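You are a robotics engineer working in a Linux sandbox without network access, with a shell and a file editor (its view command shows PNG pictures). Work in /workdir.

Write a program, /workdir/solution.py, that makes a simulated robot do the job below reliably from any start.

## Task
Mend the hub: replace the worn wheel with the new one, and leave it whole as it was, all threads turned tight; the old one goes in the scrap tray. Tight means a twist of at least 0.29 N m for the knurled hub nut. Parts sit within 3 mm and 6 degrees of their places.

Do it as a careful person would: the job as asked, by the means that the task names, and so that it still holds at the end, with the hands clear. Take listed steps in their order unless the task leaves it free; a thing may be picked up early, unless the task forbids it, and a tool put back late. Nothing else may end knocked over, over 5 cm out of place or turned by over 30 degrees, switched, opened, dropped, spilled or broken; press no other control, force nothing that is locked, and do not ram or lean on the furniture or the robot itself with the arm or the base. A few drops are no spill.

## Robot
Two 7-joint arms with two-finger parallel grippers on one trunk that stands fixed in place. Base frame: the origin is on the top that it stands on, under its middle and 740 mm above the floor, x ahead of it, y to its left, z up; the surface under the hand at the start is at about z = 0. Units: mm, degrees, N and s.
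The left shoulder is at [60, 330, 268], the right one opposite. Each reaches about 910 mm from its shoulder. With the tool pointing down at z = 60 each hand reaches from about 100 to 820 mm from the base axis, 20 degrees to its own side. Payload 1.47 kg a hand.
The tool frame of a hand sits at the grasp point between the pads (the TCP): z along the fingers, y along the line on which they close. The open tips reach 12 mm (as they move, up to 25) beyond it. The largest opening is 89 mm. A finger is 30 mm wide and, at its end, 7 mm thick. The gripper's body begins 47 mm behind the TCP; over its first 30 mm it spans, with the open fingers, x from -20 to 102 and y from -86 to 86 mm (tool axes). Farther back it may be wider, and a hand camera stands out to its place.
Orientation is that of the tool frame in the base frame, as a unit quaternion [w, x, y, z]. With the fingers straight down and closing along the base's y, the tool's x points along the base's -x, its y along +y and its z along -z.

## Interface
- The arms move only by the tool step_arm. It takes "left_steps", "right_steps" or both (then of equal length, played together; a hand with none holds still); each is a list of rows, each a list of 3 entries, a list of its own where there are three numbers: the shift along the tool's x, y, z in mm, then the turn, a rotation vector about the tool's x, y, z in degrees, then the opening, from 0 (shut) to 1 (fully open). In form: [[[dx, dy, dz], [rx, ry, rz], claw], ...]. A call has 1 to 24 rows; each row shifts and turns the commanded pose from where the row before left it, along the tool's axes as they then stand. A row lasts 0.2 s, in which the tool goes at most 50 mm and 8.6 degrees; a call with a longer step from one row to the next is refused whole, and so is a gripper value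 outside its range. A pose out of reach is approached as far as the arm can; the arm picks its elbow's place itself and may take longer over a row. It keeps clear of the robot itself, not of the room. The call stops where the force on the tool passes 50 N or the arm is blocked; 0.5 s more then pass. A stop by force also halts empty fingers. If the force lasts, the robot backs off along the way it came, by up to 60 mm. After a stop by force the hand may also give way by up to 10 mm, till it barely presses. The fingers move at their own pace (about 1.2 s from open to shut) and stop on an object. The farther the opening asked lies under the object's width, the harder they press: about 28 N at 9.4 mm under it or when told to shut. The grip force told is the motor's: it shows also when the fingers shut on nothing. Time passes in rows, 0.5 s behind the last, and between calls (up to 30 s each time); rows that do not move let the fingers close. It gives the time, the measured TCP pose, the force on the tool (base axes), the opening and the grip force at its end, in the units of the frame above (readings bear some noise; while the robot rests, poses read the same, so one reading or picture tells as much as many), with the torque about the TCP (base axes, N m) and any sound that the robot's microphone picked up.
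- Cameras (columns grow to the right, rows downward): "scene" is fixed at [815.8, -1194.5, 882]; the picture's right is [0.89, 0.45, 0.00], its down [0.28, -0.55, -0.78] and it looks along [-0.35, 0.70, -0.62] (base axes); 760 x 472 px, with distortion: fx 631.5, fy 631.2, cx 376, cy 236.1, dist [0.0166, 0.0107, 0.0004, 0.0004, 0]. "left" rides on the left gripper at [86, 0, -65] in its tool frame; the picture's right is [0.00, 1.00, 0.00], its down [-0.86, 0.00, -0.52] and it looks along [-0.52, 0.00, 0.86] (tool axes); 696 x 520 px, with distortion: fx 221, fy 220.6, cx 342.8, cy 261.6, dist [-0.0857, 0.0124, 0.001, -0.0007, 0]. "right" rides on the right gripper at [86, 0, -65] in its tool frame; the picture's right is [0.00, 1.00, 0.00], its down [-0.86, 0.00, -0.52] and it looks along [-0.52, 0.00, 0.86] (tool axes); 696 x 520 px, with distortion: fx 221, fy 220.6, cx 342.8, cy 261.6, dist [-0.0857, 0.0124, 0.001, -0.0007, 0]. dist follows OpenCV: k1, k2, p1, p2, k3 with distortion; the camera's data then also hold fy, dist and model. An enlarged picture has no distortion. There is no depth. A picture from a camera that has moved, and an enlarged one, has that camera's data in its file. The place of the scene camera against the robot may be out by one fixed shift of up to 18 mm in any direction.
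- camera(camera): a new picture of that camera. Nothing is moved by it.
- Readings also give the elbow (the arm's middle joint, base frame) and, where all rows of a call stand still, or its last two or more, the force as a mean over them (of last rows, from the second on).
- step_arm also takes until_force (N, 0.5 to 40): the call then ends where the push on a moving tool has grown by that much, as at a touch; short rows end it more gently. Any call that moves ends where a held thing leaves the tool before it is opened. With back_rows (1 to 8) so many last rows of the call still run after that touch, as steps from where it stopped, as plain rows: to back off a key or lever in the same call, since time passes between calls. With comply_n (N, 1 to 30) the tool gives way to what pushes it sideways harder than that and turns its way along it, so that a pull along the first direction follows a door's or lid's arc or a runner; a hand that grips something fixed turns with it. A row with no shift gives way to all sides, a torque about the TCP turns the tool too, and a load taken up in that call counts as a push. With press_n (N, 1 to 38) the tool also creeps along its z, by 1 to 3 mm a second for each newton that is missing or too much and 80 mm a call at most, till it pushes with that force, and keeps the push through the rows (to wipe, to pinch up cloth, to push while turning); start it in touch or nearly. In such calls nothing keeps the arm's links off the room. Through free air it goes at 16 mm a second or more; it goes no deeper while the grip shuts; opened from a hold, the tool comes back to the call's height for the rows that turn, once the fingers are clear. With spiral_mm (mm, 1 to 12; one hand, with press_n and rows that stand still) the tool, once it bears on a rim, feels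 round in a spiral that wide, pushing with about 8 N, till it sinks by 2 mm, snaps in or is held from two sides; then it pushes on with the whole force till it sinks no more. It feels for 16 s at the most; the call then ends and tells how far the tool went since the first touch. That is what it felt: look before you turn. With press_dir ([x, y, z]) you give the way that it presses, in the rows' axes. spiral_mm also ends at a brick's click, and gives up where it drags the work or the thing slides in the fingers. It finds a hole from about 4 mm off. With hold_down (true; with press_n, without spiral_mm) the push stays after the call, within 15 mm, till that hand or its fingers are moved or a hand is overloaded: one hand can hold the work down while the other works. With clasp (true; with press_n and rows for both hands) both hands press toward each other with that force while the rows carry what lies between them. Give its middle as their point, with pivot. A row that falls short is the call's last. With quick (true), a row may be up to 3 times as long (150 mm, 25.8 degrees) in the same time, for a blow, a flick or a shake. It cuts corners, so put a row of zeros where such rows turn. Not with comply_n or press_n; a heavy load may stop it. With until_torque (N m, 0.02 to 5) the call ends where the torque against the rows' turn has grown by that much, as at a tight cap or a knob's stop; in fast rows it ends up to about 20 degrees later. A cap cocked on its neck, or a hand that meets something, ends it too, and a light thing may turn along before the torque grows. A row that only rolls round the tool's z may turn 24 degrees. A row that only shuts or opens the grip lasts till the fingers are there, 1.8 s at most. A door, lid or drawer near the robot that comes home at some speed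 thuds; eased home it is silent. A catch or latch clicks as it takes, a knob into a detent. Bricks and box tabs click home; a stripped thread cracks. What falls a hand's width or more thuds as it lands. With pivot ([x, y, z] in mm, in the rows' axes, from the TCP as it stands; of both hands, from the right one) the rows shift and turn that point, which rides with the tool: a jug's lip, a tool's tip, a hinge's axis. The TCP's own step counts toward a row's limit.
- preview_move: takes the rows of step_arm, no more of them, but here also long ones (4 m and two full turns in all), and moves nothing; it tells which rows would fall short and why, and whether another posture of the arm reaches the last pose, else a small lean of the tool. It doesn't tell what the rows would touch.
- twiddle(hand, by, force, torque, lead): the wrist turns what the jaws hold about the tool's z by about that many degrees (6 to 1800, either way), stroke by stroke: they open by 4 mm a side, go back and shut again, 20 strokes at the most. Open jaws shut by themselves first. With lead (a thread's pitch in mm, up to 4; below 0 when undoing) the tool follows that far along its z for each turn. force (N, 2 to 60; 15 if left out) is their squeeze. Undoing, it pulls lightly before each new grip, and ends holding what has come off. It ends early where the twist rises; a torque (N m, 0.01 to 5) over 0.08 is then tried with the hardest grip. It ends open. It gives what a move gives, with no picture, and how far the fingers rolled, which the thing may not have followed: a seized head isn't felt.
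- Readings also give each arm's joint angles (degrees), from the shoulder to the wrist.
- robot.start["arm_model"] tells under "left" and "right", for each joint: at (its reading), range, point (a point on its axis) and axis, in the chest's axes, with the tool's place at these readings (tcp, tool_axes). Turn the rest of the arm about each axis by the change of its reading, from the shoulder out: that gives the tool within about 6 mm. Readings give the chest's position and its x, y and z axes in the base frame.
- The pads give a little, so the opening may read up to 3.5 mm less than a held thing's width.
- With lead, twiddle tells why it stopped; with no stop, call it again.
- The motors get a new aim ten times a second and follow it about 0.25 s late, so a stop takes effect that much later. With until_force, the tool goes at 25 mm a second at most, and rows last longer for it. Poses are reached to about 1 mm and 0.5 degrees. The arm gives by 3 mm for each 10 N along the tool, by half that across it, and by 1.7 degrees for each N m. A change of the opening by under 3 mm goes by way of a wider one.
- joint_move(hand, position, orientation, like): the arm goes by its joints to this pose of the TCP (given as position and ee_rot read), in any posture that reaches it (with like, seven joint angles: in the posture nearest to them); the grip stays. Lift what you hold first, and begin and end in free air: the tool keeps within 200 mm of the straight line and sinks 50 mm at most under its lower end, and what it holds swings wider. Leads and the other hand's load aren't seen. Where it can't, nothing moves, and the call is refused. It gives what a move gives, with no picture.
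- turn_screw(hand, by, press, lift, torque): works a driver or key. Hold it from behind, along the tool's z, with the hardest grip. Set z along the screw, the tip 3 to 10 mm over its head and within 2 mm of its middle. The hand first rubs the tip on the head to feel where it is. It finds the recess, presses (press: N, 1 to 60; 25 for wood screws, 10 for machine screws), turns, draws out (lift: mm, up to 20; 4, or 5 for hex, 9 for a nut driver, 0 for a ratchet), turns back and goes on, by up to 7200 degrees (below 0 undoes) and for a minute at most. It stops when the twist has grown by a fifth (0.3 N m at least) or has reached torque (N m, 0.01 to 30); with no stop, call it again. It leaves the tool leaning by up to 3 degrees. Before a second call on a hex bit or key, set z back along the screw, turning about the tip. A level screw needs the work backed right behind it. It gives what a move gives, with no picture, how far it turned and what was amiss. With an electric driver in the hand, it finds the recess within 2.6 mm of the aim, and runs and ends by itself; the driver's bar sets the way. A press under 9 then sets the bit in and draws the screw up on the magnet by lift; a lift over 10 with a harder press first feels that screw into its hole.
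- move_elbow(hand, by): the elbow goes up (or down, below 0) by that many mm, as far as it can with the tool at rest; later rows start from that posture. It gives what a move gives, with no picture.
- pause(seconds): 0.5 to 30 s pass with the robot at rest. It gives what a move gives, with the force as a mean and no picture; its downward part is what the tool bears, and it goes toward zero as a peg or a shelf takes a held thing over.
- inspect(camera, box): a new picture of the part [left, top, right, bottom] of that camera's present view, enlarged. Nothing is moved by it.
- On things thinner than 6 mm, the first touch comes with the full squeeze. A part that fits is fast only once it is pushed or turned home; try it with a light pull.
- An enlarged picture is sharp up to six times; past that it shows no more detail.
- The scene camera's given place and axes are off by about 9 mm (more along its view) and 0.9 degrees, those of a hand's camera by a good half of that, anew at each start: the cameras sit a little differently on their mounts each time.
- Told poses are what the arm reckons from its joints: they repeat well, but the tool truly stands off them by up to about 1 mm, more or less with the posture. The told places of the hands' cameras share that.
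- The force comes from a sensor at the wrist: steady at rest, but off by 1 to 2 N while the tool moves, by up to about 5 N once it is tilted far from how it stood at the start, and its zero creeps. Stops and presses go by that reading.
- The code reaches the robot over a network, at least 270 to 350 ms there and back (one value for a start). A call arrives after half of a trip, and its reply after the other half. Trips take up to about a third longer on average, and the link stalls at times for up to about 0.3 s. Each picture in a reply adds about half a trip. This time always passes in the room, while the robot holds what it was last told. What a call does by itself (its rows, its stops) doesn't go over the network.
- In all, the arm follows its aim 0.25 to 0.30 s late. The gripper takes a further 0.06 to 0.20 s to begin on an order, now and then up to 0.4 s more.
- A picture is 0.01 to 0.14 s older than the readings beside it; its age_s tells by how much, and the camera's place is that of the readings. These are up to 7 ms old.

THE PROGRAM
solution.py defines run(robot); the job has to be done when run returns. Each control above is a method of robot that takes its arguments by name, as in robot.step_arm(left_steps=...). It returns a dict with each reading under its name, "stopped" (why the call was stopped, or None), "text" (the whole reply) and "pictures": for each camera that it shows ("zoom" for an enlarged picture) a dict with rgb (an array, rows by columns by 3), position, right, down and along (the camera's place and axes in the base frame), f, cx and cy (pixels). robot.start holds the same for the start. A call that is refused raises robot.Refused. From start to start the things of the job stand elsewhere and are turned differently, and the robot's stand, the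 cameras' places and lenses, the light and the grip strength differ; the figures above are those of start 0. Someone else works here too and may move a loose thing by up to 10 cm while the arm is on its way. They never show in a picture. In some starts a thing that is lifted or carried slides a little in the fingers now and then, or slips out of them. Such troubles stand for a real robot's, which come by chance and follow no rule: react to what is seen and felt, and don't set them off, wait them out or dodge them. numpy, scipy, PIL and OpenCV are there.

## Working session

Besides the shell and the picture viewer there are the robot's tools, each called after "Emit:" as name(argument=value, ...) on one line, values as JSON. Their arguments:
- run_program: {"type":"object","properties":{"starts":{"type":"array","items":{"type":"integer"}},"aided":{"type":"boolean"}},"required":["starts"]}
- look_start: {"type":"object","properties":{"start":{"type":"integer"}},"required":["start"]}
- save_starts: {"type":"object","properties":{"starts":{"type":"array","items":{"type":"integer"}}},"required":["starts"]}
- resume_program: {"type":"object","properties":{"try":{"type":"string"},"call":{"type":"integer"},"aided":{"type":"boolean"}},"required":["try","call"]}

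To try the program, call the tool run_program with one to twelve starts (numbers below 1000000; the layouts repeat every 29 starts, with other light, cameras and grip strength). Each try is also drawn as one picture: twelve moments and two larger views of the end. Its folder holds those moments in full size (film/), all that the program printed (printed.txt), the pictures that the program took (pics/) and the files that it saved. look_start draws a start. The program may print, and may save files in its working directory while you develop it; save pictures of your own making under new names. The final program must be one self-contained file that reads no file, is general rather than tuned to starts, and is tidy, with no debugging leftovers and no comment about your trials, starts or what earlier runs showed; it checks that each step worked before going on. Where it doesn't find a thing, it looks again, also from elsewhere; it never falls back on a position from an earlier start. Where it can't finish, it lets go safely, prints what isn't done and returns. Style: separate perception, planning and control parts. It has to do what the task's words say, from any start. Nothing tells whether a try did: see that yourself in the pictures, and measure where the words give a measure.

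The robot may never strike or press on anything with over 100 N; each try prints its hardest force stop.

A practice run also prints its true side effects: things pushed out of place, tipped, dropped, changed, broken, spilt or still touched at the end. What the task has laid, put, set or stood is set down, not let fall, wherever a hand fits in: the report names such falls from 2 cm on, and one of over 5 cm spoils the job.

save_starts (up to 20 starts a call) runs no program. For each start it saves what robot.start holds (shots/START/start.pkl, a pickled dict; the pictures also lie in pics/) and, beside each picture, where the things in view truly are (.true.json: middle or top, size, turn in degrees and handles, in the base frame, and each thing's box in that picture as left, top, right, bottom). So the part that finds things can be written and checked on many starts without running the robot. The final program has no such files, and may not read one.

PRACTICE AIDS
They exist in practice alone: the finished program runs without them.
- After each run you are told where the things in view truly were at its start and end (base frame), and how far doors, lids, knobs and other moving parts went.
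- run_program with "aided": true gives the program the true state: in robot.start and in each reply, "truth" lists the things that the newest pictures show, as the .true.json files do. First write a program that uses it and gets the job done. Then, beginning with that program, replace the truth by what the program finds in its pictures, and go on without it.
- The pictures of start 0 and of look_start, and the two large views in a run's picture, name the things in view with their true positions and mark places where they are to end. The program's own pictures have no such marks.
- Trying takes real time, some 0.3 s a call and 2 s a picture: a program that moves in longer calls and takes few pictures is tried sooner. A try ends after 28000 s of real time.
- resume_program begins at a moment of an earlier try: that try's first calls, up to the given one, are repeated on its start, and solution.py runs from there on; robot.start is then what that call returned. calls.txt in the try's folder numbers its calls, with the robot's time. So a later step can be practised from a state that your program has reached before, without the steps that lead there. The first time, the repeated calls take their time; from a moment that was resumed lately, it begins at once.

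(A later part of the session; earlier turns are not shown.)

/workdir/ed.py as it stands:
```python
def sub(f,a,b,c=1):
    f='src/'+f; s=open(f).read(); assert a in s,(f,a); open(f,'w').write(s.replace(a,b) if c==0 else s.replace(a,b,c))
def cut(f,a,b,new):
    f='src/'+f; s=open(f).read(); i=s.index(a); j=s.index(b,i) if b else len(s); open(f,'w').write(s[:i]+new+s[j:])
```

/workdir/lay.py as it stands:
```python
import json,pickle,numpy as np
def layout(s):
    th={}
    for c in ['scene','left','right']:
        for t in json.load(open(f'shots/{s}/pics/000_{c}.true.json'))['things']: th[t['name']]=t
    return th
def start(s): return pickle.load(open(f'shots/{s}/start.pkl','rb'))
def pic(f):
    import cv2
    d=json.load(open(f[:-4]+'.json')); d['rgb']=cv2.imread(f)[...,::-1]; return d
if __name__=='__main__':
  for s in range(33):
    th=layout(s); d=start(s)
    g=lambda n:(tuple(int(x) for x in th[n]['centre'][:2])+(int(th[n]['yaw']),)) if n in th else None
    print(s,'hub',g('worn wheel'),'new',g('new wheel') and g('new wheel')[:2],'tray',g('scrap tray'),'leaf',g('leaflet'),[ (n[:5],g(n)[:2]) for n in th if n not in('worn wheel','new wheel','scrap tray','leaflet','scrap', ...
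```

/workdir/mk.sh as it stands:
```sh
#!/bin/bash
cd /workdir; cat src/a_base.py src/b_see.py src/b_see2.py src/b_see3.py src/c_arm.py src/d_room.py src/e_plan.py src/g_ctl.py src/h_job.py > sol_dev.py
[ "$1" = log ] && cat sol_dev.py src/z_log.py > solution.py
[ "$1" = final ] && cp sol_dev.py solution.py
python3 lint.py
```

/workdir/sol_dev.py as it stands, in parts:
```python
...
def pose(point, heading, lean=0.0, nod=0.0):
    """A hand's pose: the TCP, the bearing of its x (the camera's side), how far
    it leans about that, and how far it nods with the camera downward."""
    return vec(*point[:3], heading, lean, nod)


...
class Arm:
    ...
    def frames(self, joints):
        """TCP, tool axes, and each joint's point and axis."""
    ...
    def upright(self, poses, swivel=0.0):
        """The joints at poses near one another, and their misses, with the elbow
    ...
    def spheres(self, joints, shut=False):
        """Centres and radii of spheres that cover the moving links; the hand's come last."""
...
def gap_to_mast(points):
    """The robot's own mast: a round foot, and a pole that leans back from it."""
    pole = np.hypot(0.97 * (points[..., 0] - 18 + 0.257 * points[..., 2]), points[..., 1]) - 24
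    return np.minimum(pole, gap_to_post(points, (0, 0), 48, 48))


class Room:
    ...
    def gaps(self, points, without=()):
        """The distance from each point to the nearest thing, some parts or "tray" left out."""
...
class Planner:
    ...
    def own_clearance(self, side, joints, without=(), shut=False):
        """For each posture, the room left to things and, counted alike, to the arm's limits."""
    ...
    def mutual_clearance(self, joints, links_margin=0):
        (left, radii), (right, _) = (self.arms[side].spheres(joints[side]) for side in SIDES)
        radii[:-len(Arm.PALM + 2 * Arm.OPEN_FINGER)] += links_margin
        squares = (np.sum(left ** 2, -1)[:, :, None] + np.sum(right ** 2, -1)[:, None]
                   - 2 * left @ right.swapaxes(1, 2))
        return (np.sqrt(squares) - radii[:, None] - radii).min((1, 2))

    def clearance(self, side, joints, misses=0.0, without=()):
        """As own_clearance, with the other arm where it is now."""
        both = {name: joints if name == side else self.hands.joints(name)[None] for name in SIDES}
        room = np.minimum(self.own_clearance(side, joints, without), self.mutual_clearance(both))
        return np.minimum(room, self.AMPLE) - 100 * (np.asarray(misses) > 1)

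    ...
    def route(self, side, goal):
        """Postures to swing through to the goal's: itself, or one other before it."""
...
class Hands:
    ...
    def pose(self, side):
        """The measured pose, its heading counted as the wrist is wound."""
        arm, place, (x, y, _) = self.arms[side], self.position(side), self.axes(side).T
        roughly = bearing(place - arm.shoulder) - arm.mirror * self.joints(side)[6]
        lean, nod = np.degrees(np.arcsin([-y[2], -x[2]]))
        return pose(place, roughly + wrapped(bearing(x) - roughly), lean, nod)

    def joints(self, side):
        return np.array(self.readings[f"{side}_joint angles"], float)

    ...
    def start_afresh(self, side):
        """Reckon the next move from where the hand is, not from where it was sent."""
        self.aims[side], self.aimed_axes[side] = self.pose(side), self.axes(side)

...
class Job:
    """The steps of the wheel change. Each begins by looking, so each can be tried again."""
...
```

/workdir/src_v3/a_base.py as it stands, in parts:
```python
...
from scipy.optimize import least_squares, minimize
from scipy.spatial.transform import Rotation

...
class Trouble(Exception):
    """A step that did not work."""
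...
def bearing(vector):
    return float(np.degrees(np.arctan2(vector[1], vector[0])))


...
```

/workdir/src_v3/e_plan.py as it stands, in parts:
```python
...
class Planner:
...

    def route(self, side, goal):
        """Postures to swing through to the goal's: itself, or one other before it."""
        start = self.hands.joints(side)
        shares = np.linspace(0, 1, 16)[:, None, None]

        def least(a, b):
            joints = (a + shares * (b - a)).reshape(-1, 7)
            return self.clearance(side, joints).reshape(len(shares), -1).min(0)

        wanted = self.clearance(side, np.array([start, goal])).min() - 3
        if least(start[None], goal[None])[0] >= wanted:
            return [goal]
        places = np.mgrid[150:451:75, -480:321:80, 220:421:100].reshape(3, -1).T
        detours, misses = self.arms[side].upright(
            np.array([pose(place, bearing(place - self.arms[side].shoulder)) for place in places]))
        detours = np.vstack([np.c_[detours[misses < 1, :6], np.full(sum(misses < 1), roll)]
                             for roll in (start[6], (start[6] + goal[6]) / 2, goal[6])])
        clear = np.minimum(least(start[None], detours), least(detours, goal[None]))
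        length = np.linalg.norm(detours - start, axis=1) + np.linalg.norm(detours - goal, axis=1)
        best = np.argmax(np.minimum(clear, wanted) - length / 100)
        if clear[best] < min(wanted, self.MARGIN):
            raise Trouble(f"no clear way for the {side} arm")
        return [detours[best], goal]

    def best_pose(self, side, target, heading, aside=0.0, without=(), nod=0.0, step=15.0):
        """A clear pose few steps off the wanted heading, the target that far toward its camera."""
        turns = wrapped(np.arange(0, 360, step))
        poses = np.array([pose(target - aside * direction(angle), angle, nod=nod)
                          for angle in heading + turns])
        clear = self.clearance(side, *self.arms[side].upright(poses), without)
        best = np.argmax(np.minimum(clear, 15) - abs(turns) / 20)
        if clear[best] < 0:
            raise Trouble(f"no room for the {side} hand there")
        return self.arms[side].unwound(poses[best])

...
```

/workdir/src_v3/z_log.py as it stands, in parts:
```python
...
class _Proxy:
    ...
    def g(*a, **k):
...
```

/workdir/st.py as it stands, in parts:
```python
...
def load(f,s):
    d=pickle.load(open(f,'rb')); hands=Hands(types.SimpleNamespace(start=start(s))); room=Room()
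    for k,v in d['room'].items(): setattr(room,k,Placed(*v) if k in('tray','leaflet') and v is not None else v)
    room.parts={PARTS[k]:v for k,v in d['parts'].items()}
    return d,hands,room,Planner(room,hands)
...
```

```bash
cd /workdir && cat src/g_ctl.py src/z_log.py; cat t_plan2.py; ls runs/048_start70 | head -20
```

```text
# =============================================================================
# Control
# =============================================================================

class Hands:
    """Moves the hands and keeps the newest readings."""

    ROWS_PER_CALL = 24

    def __init__(self, robot):
        self.robot = robot
        self.readings = dict(robot.start)
        self.claws = dict.fromkeys(SIDES, 1.0)
        self.arms = {side: Arm(side, robot.start) for side in SIDES}
        self.aims, self.aimed_axes = {}, {}
        for side in SIDES:
            self.start_afresh(side)

    def position(self, side):
        return np.array(self.readings[f"{side}_position"], float)

    def axes(self, side):
        return Rotation.from_quat(self.readings[f"{side}_ee_rot"], scalar_first=True).as_matrix()

    def pose(self, side):
        """The measured pose, its heading counted as the wrist is wound."""
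        arm, place, (x, y, _) = self.arms[side], self.position(side), self.axes(side).T
        roughly = bearing(place - arm.shoulder) - arm.mirror * self.joints(side)[6]
        lean, nod = np.degrees(np.arcsin([-y[2], -x[2]]))
        return pose(place, roughly + wrapped(bearing(x) - roughly), lean, nod)

    def joints(self, side):
        return np.array(self.readings[f"{side}_joint angles"], float)

    def width(self, side):
        return self.readings[f"{side}_gripper_width"]

    def force(self, side):
        return np.array(self.readings[f"{side}_ft_force"], float)

    def twist(self, side):
        """The torque on the tool about the upright."""
        return self.readings[f"{side}_wrist_torque"][2]

    def note(self, reply):
        self.readings.update(reply)
        for side in SIDES:
            if f"{side}_mean force" in reply:
                self.readings[f"{side}_ft_force"] = reply[f"{side}_mean force"]
        return reply

    def start_afresh(self, side):
        """Reckon the next move from where the hand is, not from where it was sent."""
        self.aims[side], self.aimed_axes[side] = self.pose(side), self.axes(side)

    def rows(self, side, path):
        """The path as steps along and about the tool's own axes."""
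        rows, place, axes = [], self.aims[side][:3], self.aimed_axes[side]
        for target in path:
            shift = (target[:3] - place) @ axes
            twist = Rotation.from_matrix(axes.T @ tool_axes(target)).as_rotvec(degrees=True)
            rows.append([shift.round(4).tolist(), twist.round(4).tolist(), self.claws[side]])
            place, axes = target[:3], tool_axes(target)
        return rows

    def play(self, paths, **options):
        """Send the hands along finely divided paths. True if a touch or twist
        that was asked for ended the move; any other stop is trouble."""
        length = max(map(len, paths.values()))
        for first in range(0, length, self.ROWS_PER_CALL):
            steps = {}
            strains = {side: self.aims[side] - self.pose(side) for side in paths}
            for side, path in paths.items():
                part = path[first:first + self.ROWS_PER_CALL]
                steps[f"{side}_steps"] = self.rows(side, part)
                self.aims[side], self.aimed_axes[side] = part[-1], tool_axes(part[-1])
            reply = self.note(self.robot.step_arm(**steps, **options))
            if reply["stopped"] or "comply_n" in options:
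                for side in paths:
                    self.start_afresh(side)
            if "out of reach" in reply["text"]:
                for side in paths:
                    self.aims[side] = self.pose(side) + strains[side]
                    self.aimed_axes[side] = tool_axes(self.aims[side])
                raise OutOfReach("a pose was out of reach")
            if reply["stopped"]:
                if not options.keys() & {"until_force", "until_torque"}:
                    raise Trouble(reply["stopped"])
                return True
        return False

    def move(self, side, *poses, stride=30.0, turning=8.0, settle=0, **options):
        """Go straight through the poses, by at most stride and turning in each row."""
        path = divided([self.aims[side], *poses], stride, turning)
        return self.play({side: path + path[-1:] * settle}, **options)

    def continued(self, pairs):
        """The hands' present aims and then these pairs, with no jump in their headings."""
        pairs = np.array([[self.aims[side] for side in SIDES], *pairs])
        pairs[..., 3] = np.unwrap(pairs[..., 3], axis=0, period=360)
        return list(pairs)

    def both_can_reach(self, pairs):
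        """Whether the robot itself expects to get through these pairs of poses."""
        paths = (divided(self.continued(pairs), stride, 45) for stride in range(10, 500, 5))
        path = np.array(next(path for path in paths if len(path) <= self.ROWS_PER_CALL))
        steps = {f"{side}_steps": self.rows(side, path[:, i]) for i, side in enumerate(SIDES)}
        return "fall short" not in self.robot.preview_move(**steps)["text"]

    def move_both(self, *pairs, stride=20.0, settle=0, **options):
        """As move, for pairs of poses; each hand turns the short way."""
        path = divided(self.continued(pairs), stride, 6.0)
        path = np.array(path + path[-1:] * settle)
        return self.play({side: path[:, i] for i, side in enumerate(SIDES)}, **options)

    def swing(self, side, joints):
        """Go by the joints to this posture."""
        place, axes, _, _ = self.arms[side].frames(joints[None])
        try:
            reply = self.note(self.robot.joint_move(
                hand=side, position=place[0].tolist(), like=joints.tolist(),
                orientation=Rotation.from_matrix(axes[0]).as_quat(scalar_first=True).tolist()))
        except self.robot.Refused as refusal:
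            raise Trouble(str(refusal)) from refusal
        self.start_afresh(side)
        if reply["stopped"]:
            raise Trouble(reply["stopped"])

    def open_to(self, side, opening):
        self.claws[side] = float(np.clip(opening / FULL_OPENING, 0, 1))
        self.play({side: [self.aims[side]]})


class Hold:
    """Both hands' hold on a wheel. It keeps their push on the rim steady, and
    makes up for the way in which the arms give under it."""

    PUSH = 18.0
    GIVE = 0.32         # of each arm, in mm for each newton of that push
    TURNING_GIVE = 2.0  # in degrees for each N m

    def __init__(self, hands, way, station):
        self.hands, self.way, self.station = hands, np.array(way), station
        self.gap = 3.0
        self.trim = np.zeros((2, 6))
        self.idle_forces = None

    def go(self, *stations, stride=2.5, **options):
        """Go through the stations. If an arm falls short, try the rest in small
        steps, in which the arms can make room for each other."""
        self.station = stations[-1]
        pairs = np.array([clasp_poses(station, self.gap) + self.trim for station in stations])
        try:
            return self.hands.move_both(*pairs, stride=stride, settle=3, **options)
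        except OutOfReach:
            reached = np.argmin(level_distance(pairs[:, 0], self.hands.position("left")))
            return self.hands.move_both(*pairs[reached:], stride=1.7, settle=3, **options)

    def way_to(self, place):
        """The stations of the planned way from where the hands are to over this place."""
        here, there = (np.argmin(level_distance(self.way, at)) for at in (self.station, place))
        return self.way[np.linspace(here, there, abs(there - here) + 1).round().astype(int)]

    def forces(self):
        return np.array([self.hands.force(side) - self.hands.axes(side) @ idle
                         for side, idle in zip(SIDES, self.idle_forces)])

    def push(self):
        left, right = self.forces() @ direction(self.station[3])
        return (left - right) / 2

    def weight(self):
        """What the hands bear; below zero where they press down."""
        return -self.forces()[:, 2].sum()

    def errors(self):
        """How far each hand stands from where it would just touch a wheel at the station."""
        return [self.hands.position(side) for side in SIDES] - clasp_poses(self.station)[:, :3]

    def has_wheel(self, least_push=5.0):
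        return self.idle_forces is not None and self.push() > least_push

    def steady(self, by_feel=(False, False, False)):
        """Correct the next move by what is measured now. Along the axes on which something
        else holds the wheel, go by the forces; along the others, by the hands' places.
        An upright hand also turns till both its fingers bear on the rim."""
        if not self.has_wheel():
            raise Trouble("the wheel isn't between the hands")
        apart = np.outer([1, -1], direction(self.station[3]))
        yielding = self.GIVE * (self.forces() - self.PUSH * apart + 1.5 * UP)
        errors = self.errors() - apart * np.sum(self.errors() * apart) / 2
        placing = self.GIVE * (self.push() - self.PUSH) * apart - 0.7 * errors
        self.trim[:, :3] += np.clip(np.where(by_feel, yielding, placing), -2.5, 2.5)
        twists = vec(*map(self.hands.twist, SIDES)) * [self.station[4] == 0, True]
        self.trim[:, 3] += self.TURNING_GIVE * (twists - np.clip(twists, -0.1, 0.1))

    def take(self, station):
        """Come down on both sides of the wheel and close in on it."""
        self.gap = 6.0
        self.go(shifted(station, 22 * UP), stride=20)
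        if self.go(station, stride=4, until_force=8):
            raise Trouble("the fingers met something at the wheel")
        self.idle_forces = [self.hands.force(side) @ self.hands.axes(side) for side in SIDES]
        for self.gap in (-2.0, -4.0, -6.5):
            self.go(station)
            if self.has_wheel():
                break
        for _ in range(4):
            self.steady(by_feel=(True, True, True))
            self.go(station)
        off = at_height(self.errors().mean(0), 0.0)
        self.station = shifted(station, off)
        self.trim[:, :3] -= off

    def lift(self):
        """Ease the wheel off what it sits on, and raise it."""
        for by in (3, 5, 8):
            self.go(shifted(self.station, by * UP), stride=1.7)
            self.steady(by_feel=(True, True, False))
        self.go(raised_to(self.station, WHEEL_CARRIED_AT), stride=6)
        self.steady()

    def carry(self, goal):
        way = self.way_to(goal)
        for first in range(0, len(way), 2):
            self.go(*way[first:first + 2], stride=12)
            self.steady()

    def sink(self, goal):
        """Go down toward the goal in short steps till something takes the
        wheel's weight; how far above the goal that was."""
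        for z in (SPINDLE_TOP - 4, *(goal[2] + np.arange(26, -5, -3))):
            if z < self.station[2]:
                self.go(raised_to(goal, z), stride=8 if self.station[2] - z > 4 else 1.6)
                if self.weight() < -1:
                    break
                self.steady()
        return self.station[2] + self.errors()[:, 2].mean() - goal[2]

    def set_down(self, goal, play):
        """Bring the wheel down to the goal, trying beside it by this play where it catches."""
        for aside in tries_round(1.2 * play, rings=2):
            target = shifted(goal, aside)
            self.go(raised_to(target, self.station[2]))
            if self.sink(target) < 2 + play:
                return
            self.go(shifted(self.station, 6 * UP))
        raise Trouble("the wheel doesn't go down to its place")

    def transfer(self, start, goal, play):
        """Move the wheel; if that fails with it still held, put it back."""
        self.take(start)
        start = self.station
        try:
            self.lift()
            self.carry(goal)
            self.set_down(goal, play)
        except Trouble:
            if self.has_wheel():
                self.put_back(start)
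            raise

    def put_back(self, start):
        """Return the wheel to where it lay or, failing that, lower it on to what is below."""
        try:
            self.find_station()
            self.lift()
            self.carry(start)
            self.set_down(start, 1.5)
        except Trouble:
            self.find_station()
            self.go(raised_to(self.station, 0.0), stride=4, until_force=6)

    def find_station(self):
        """Take the station from where the hands are, as after a move that was cut short."""
        left, right = map(self.hands.pose, SIDES)
        angle = self.station[3] + wrapped(bearing(left - right) - self.station[3])
        self.station = pose(self.station, angle, left[4] if self.station[4] else 0.0)
        self.station = shifted(self.station, self.errors().mean(0))

    def release(self):
        """Take the hands off the rim as they stand, and raise them together."""
        errors = self.errors()
        self.station = shifted(self.station, errors.mean(0))
        self.trim[:, :3] = (errors - errors.mean(0)) * self.has_wheel()
        for self.gap in max(self.gap, 2.5) + np.arange(0, 16, 4):
            self.go(shifted(self.station, 0.5 * UP), stride=1.5)
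            if not self.has_wheel(least_push=3.0):
                break
        self.go(shifted(self.station, 16 * UP), stride=4)
        self.go(raised_to(self.station, WHEEL_CARRIED_AT), stride=20)


# ---- development only: logging wrapper ----
import pickle as _pickle, re as _re
_log = open("log.txt", "w", buffering=1)
_jl = open("joints.txt", "w", buffering=1)
np.set_printoptions(precision=1, suppress=True, linewidth=220)
def LOG(*a): print(*a, file=_log)
class _Proxy:
    def __init__(s, robot): s.r = robot; s.start = robot.start; s.Refused = robot.Refused; s.n = 0; s.seen = {}
    def __getattr__(s, name):
        def call(**kw):
            s.n += 1
            r = getattr(s.r, name)(**kw)
            for x in r.get("truth") or []:
                v = [int(c) for c in (*x.get("centre", (0, 0, 0)), x.get("yaw", 0), x.get("tilt", 0))]
                if x["name"] in s.seen and np.abs(np.subtract(s.seen[x["name"]], v)).max() > 1: LOG("     truth", x["name"], v); s.seen[x["name"]] = v
                s.seen.setdefault(x["name"], v)
            if name in ("camera", "inspect"): return r
            if "left_joint angles" in r and "right_joint angles" in r: print(s.n, *r["left_joint angles"], *r["right_joint angles"], file=_jl)
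            sides = [h for h in SIDES if h + "_steps" in kw or kw.get("hand") == h]
            opt = {k: v for k, v in kw.items() if k.startswith(("until", "press", "spiral", "comply"))}
            extra = [l[:150] for l in r["text"].split("\n") if l and not l.startswith(("left_", "right_", "chest", "time", "stopped", "head pan", "hardest press", "stops so far")) and "joints allow" not in l]
            line = f"{s.n} {r.get('time','')} {name[:4]}"
            for h in sides:
                if h + "_position" not in r: continue
                x = Rotation.from_quat(r[h + "_ee_rot"], scalar_first=True).as_matrix()[:, 0]
                line += f" {h[0]}{np.array(r[h+'_position'])} h{bearing(x):.1f} F{np.array(r.get(h+'_mean force', r[h+'_ft_force']))} T{r[h+'_wrist_torque'][2]} w{r[h+'_gripper_width']}"
            LOG(_re.sub(r" +", " ", line).replace("[ ", "["), *([opt] if opt else []), (r["stopped"] or "")[:90], *extra)
            return r
        return call
def _trace(owner, name, show=lambda r: ""):
    f = getattr(owner, name) if not isinstance(owner, dict) else owner[name]
    def g(*a, **k):
        tag = " ".join(x.name if isinstance(x, Part) else x for x in a if isinstance(x, (Part, str)))
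        if show is None:
            LOG("==", name, tag); j = a[0]
            _pickle.dump({k: v for k, v in j.__dict__.items() if k in ("hub_by", "flat")} | {"err": {p.name: v for p, v in j.sighting_error.items()}, "parts": {p.name: v for p, v in j.room.parts.items()},
              "room": {k: ((v.place, v.angle) if isinstance(v, Placed) else v) for k, v in j.room.__dict__.items() if k not in ("parts", "facing")}, "mount": {h: c.mount for h, c in j.cameras.items()}, "bal": {h: c.balance for h, c in j.cameras.items()}}, open(f"state{j.hands.robot.n}.pkl", "wb"))
        try: r = f(*a, **k)
        except Trouble as e: LOG("  !!", name, tag, e); raise
        if show is not None: LOG("  ->", name, tag, show(r))
        return r
    if isinstance(owner, dict): owner[name] = g
    else: setattr(owner, name, g)
for _n in ("take_off", "put_on", "tighten", "scrap_wheel", "fit_wheel", "screw_on", "let_go", "rearrange"):
    if hasattr(Job, _n): _trace(Job, _n, None)
_trace(globals(), "fit_rings", lambda r: f"{r[0]} {r[1]:.2f}")
for _n in ("find_mark", "fit_mount", "find_tray", "fit_tray", "find_leaflet", "find_wall", "likely_places", "find_standing"): _trace(globals(), _n, str)
_trace(Job, "locate", str)
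_trace(Planner, "clasps", lambda r: r and f"{r[0].merit:.1f} {r[0].stations[0]} {r[0].stations[-1]}")
_trace(Planner, "stroke", lambda r: np.array(r))
_run = run
def run(robot): _run(_Proxy(robot))
from st import *
import time,sys
from multiprocessing import Pool
def one(s):
    o=f"{s}"
    for m in (0,1):
        hands,room,pl=true_room(s)
        if not m: f=pl.mutual_clearance; pl.mutual_clearance=lambda j,links_margin=0,f=f: f(j)
        for p in SMALL_PARTS: del room.parts[p]
        for w in (WORN_WHEEL,NEW_WHEEL):
            c=pl.clasps(w); o+=" "+("-" if not c else "%.0f/L%d/%d>%d"%(c[0].merit,c[0].stations[-1,4],*c[0].stations[[0,-1],3]))
            room.parts.pop(WORN_WHEEL,None)
        o+=" |"
    return o
for r in Pool(2).map(one,range(29)): print(r)
calls.txt
film
film.png
joints.txt
log.txt
pics
printed.txt
solution.py
state106.pkl
state155.pkl
state162.pkl
state213.pkl
state233.pkl
state250.pkl
state264.pkl
state284.pkl
state32.pkl
state79.pkl
state92.pkl
```

```bash
cd /workdir && cat st.py; grep -E "^(154|156|157|159|161|163|165) " runs/048_start70/joints.txt; nproc
```

```text
from sol_dev import *
from lay import *
import pickle,types
np.set_printoptions(precision=1,suppress=True,linewidth=200)
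PARTS={p.name:p for p in (*WHEELS,*SMALL_PARTS)}
def load(f,s):
    d=pickle.load(open(f,'rb')); hands=Hands(types.SimpleNamespace(start=start(s))); room=Room()
    for k,v in d['room'].items(): setattr(room,k,Placed(*v) if k in('tray','leaflet') and v is not None else v)
    room.parts={PARTS[k]:v for k,v in d['parts'].items()}
    return d,hands,room,Planner(room,hands)
def put(hands,pl,side,p):
    j=hands.arms[side].upright(p[None])[0][0]
    hands.readings.update({f'{side}_joint angles':j,f'{side}_position':p[:3],f'{side}_ee_rot':Rotation.from_matrix(tool_axes(p)).as_quat(scalar_first=True)}); hands.start_afresh(side)
def true_room(s):
    st=start(s);th=layout(s);hands=Hands(types.SimpleNamespace(start=st));room=Room();pl=Planner(room,hands)
    hub=room.hub=at_height(th['worn wheel']['centre'],0); n=direction(th['worn wheel']['yaw']+90.); room.wall=(n,n@hub+455)
    lf=th['leaflet']; room.leaflet=Placed(at_height(lf['centre'],0)-96.5*direction(lf['yaw']+90.),lf['yaw']+90.)
    room.tray=Placed(at_height(th['scrap']['top'],0),th['scrap']['yaw'])
    room.rest=at_height(th['new wheel']['centre'],0)
    room.parts={p:room.seat_of(p) for p in (WORN_WHEEL,*SMALL_PARTS)}; room.parts[NEW_WHEEL]=at_height(room.rest,56)
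    P=WORK_AREA.points(0.); a,b,_=room.tray.local(P)
    room.bench=1.*((room.gaps(P)>3)&((abs(a)>110)|(abs(b)>105))&(level_distance(P,vec(60,330))>65)&(level_distance(P,vec(60,-330))>65)&(P@n>n@hub-330))
    return hands,room,pl
154 52.1 -21.6 1.5 110.1 0.6 91.4 3.6 -8.8 -39.8 -0.1 160.4 -0.1 59.7 0.1
156 52.1 -21.5 1.5 110.0 0.6 91.5 3.6 67.5 -41.9 2.5 153.5 1.5 68.6 33.0
157 52.1 -21.6 1.5 110.1 0.6 91.5 3.6 95.8 -7.7 -0.8 121.7 0.0 66.1 68.0
159 52.1 -21.5 1.5 110.0 0.6 91.5 3.6 85.0 -15.2 1.9 129.1 0.3 66.1 -0.2
161 52.1 -21.5 1.5 110.0 0.6 91.5 3.6 84.6 -6.6 2.8 129.7 0.7 57.0 -0.7
163 52.1 -21.5 1.5 110.0 0.6 91.5 3.6 84.4 -6.8 3.6 130.0 0.2 56.4 5.2
165 52.1 -21.6 1.5 110.1 0.6 91.4 3.6 59.8 -62.6 1.7 162.6 1.7 79.7 1.2
2
```

```bash
cd /workdir && cat > t_rt.py <<'E'
from st import *
import time
d,hands,room,pl=load('runs/048_start70/state162.pkl',12)
def setj(side,j):
    j=np.array(j,float); p,ax,_,_=hands.arms[side].frames(j[None])
    hands.readings.update({f'{side}_joint angles':j,f'{side}_position':p[0],f'{side}_ee_rot':Rotation.from_matrix(ax[0]).as_quat(scalar_first=True)}); hands.start_afresh(side)
setj('left',[52.1,-21.5,1.5,110.0,0.6,91.5,3.6]); setj('right',[84.6,-6.6,2.8,129.7,0.7,57.0,-0.7])
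print(hands.pose('left'),hands.pose('right'))
goal=hands.arms['right'].upright(Job.WAITING['right'][None])[0][0]
print(goal, pl.clearance('right',np.array([hands.joints('right'),goal])))
t=time.time()
try: print(pl.route('right',goal))
except Trouble as e: print(e)
print(time.time()-t)
E
python3 t_rt.py
```

```text
[269.9  40.  399.6 -49.9  -0.    0. ] [ 77.8  92.9 196.2  87.7   0.3   0.1]
[-35.3 -33.3  -0.  118.7   0.   94.6  -0.3] [17.8 25. ]
no clear way for the right arm
0.7603669166564941
```

```bash
cd /workdir && cat > /tmp/p.py <<'E'
from ed import *
cut('src/e_plan.py','    def route(self, side, goal):','    def best_pose(self',
'''    def swing_clearances(self, side, starts, goals):
        """The least clearance as the joints go evenly from each start to its goal."""
        joints = starts + np.linspace(0, 1, 16)[:, None, None] * (goals - starts)
        return self.clearance(side, joints.reshape(-1, 7)).reshape(len(joints), -1).min(0)

    def detours(self, side, rolls):
        """Upright postures all over the bench, with these rolls of the wrist."""
        places = np.mgrid[150:451:75, -480:321:80, 220:421:100].reshape(3, -1).T
        joints, misses = self.arms[side].upright(
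            np.array([pose(place, bearing(place - self.arms[side].shoulder)) for place in places]))
        return np.array([[*posture[:6], roll] for roll in rolls for posture in joints[misses < 1]])

    def route(self, side, goal):
        """Postures to swing through to the goal's: itself, and one or two before it if need be."""
        start, least = self.hands.joints(side), partial(self.swing_clearances, side)
        wanted = self.clearance(side, np.array([start, goal])).min() - 3
        if least(start, goal)[0] >= wanted:
            return [goal]
        detours = self.detours(side, np.linspace(start[6], goal[6], 3))
        ends = np.minimum(np.minimum.outer(least(start, detours), least(detours, goal)), wanted)
        between = cdist(detours, detours)
        length = cdist(detours, [start]) + between + cdist([goal], detours)
        close_pairs = np.unravel_index(np.argsort(between / 4 - ends, None)[:1500], ends.shape)
        for first, second in (np.diag_indices(len(detours)), close_pairs):
            clear = np.minimum(ends[first, second], least(detours[first], detours[second]))
            best = np.argmax(clear - length[first, second] / 100)
            if clear[best] >= min(wanted, self.MARGIN):
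                return [*(detours[i] for i in dict.fromkeys((first[best], second[best]))), goal]
        raise Trouble(f"no clear way for the {side} arm")

''')
sub('src/a_base.py','from scipy.spatial.transform import Rotation','from scipy.spatial.distance import cdist\nfrom scipy.spatial.transform import Rotation')
E
cat ed.py; PYTHONPATH=. python3 /tmp/p.py; ./mk.sh; python3 t_rt.py
```

```text
def sub(f,a,b,c=1):
    f='src/'+f; s=open(f).read(); assert a in s,(f,a); open(f,'w').write(s.replace(a,b) if c==0 else s.replace(a,b,c))
def cut(f,a,b,new):
    f='src/'+f; s=open(f).read(); i=s.index(a); j=s.index(b,i) if b else len(s); open(f,'w').write(s[:i]+new+s[j:])
[269.9  40.  399.6 -49.9  -0.    0. ] [ 77.8  92.9 196.2  87.7   0.3   0.1]
[-35.3 -33.3  -0.  118.7   0.   94.6  -0.3] [17.8 25. ]
no clear way for the right arm
0.5876059532165527Traceback (most recent call last):
  File "/tmp/p.py", line 2, in <module>
    cut('src/e_plan.py','    def route(self, side, goal):','    def best_pose(self',
    ~~~^^^^^^^^^^^^^^^^^^^^^^^^^^^^^^^^^^^^^^^^^^^^^^^^^^^^^^^^^^^^^^^^^^^^^^^^^^^^^
    '''    def swing_clearances(self, side, starts, goals):
    ^^^^^^^^^^^^^^^^^^^^^^^^^^^^^^^^^^^^^^^^^^^^^^^^^^^^^^^
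    ...<28 lines>...
    
    
    ''')
    ^^^^
  File "/workdir/ed.py", line 4, in cut
    f='src/'+f; s=open(f).read(); i=s.index(a); j=s.index(b,i) if b else len(s); open(f,'w').write(s[:i]+new+s[j:])
                  ~~~~^^^
FileNotFoundError: [Errno 2] No such file or directory: 'src/src/e_plan.py'
```

```bash
cd /workdir && sed -i "s#'src/#'#g" /tmp/p.py && PYTHONPATH=. python3 /tmp/p.py; ./mk.sh; python3 t_rt.py
```

```text
[269.9  40.  399.6 -49.9  -0.    0. ] [ 77.8  92.9 196.2  87.7   0.3   0.1]
[-35.3 -33.3  -0.  118.7   0.   94.6  -0.3] [17.8 25. ]
no clear way for the right arm
1.9365565776824951
```

```bash
cd /workdir && cat >> t_rt.py <<'E'
side='right'; start=hands.joints(side); least=partial(pl.swing_clearances,side)
D=pl.detours(side,[0]); a,b=least(start,D),least(D,goal); P=hands.arms[side].frames(D)[0]
print(len(D))
for i in np.argsort(-a)[:12]: print('out',P[i],D[i],a[i].round(1),b[i].round(1))
for i in np.argsort(-np.minimum(a,b))[:6]: print('both',P[i],D[i],a[i].round(1),b[i].round(1))
A=np.where(a>5)[0];B=np.where(b>5)[0]; print(len(A),len(B))
I,J=[x.ravel() for x in np.meshgrid(A,B)]
c=np.minimum.reduce([least(D[I],D[J]),a[I],b[J]])
for k in np.argsort(-c)[:6]: print(P[I[k]],P[J[k]],c[k],np.linalg.norm(D[I[k]]-D[J[k]]))
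print(room.hub)
E
python3 t_rt.py
```

```text
[269.9  40.  399.6 -49.9  -0.    0. ] [ 77.8  92.9 196.2  87.7   0.3   0.1]
[-35.3 -33.3  -0.  118.7   0.   94.6  -0.3] [17.8 25. ]
no clear way for the right arm
1.7991001605987549
147
out [ 150. -160.  220.] [ 61.2 -62.1   0.7 162.4   0.6  79.7   0. ] 3.8 25.0
out [150. -80. 220.] [ 69.6 -42.    0.5 153.7   0.4  68.4   0. ] 3.3 25.0
out [150. -80. 320.] [ 68.7 -42.3   1.  137.4   0.7  84.9   0. ] 3.0 -17.6
out [150.  80. 320.] [ 77.4 -11.6   0.2 114.2   0.   77.4   0. ] 2.2 -62.0
out [ 150. -160.  320.] [ 59.8 -58.    1.2 144.4   1.1  93.6   0. ] 2.1 25.0
out [ 150. -240.  220.] [ 45.2 -82.2  -0.1 167.2  -0.1  95.    0. ] 1.9 15.4
out [150.   0. 320.] [ 74.1 -26.7   0.5 127.3   0.2  79.4   0. ] 1.4 -33.1
out [150. 240. 320.] [81.  20.7  0.  75.1 -0.  84.3  0. ] -2.5 -55.0
out [150.   0. 220.] [ 74.5 -24.4   0.3 142.    0.1  62.4   0. ] -3.8 -33.4
out [ 150. -240.  320.] [ 45.4 -72.   -0.1 148.   -0.1 104.    0. ] -5.6 25.0
out [150. -80. 420.] [ 67.8 -37.2   1.4 117.6   0.9  99.6   0. ] -6.0 -13.6
out [150. 160. 320.] [79.5  3.7  0.1 97.5  0.  78.8  0. ] -7.9 -55.8
both [ 150. -160.  220.] [ 61.2 -62.1   0.7 162.4   0.6  79.7   0. ] 3.8 25.0
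both [150. -80. 220.] [ 69.6 -42.    0.5 153.7   0.4  68.4   0. ] 3.3 25.0
both [ 150. -160.  320.] [ 59.8 -58.    1.2 144.4   1.1  93.6   0. ] 2.1 25.0
both [ 150. -240.  220.] [ 45.2 -82.2  -0.1 167.2  -0.1  95.    0. ] 1.9 15.4
both [ 150. -240.  320.] [ 45.4 -72.   -0.1 148.   -0.1 104.    0. ] -5.6 25.0
both [150. -80. 420.] [ 67.8 -37.2   1.4 117.6   0.9  99.6   0. ] -6.0 -13.6
0 84
[ 237.3 -130.     0. ]
```

```bash
cd /workdir && cat >> t_rt.py <<'E'
i=np.argmax(a); J=start+np.linspace(0,1,16)[:,None]*(D[i]-start)
print(pl.own_clearance(side,J)); print(pl.mutual_clearance({'left':hands.joints('left')[None],'right':J}))
c,r=hands.arms[side].spheres(J); g=room.gaps(c)-r; print(g.min(1),g.argmin(1)); print((gap_to_mast(c)-r).min(1))
E
python3 t_rt.py | tail -5
```

```text
[ 237.3 -130.     0. ]
[ 66.5  62.7  61.3  62.2  65.2  69.9  76.   83.1  90.8  98.9 107.2 115.2 112.  104.7  90.8  77.3]
[ 17.8   8.2   3.8   7.2  17.1  29.9  24.6  23.9  27.5  34.7  44.3  55.6  67.8  80.5  93.4 106.1]
[ 66.5  62.7  61.3  62.2  65.2  69.9  76.   83.1  90.8  98.9 107.2 115.2 112.  109.8 108.7 108.7] [29 29 29 29 29 29 29 29 29 29 29 28 28 28 28 28]
[ 66.5  62.7  61.3  62.2  65.2  69.9  76.   83.1  90.8  98.9 107.2 115.5 123.7 131.5 139.  146.1]
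```

```bash
cd /workdir && cp src/e_plan.py /tmp/e_plan_two.py && cp src_v3/e_plan.py src_v3/a_base.py src/ && diff -r src src_v3 && sed -i 's/np.mgrid\[150:451:75/np.mgrid[75:451:75/' src/e_plan.py && ./mk.sh && head -14 t_rt.py > t_rt2.py && python3 t_rt2.py
```

```text
[269.9  40.  399.6 -49.9  -0.    0. ] [ 77.8  92.9 196.2  87.7   0.3   0.1]
[-35.3 -33.3  -0.  118.7   0.   94.6  -0.3] [17.8 25. ]
[array([ 85.5, -45.9,   0.9, 155.7,   0.7,  70.2,  -0.5]), array([-35.3, -33.3,  -0. , 118.7,   0. ,  94.6,  -0.3])]
0.9308414459228516
```

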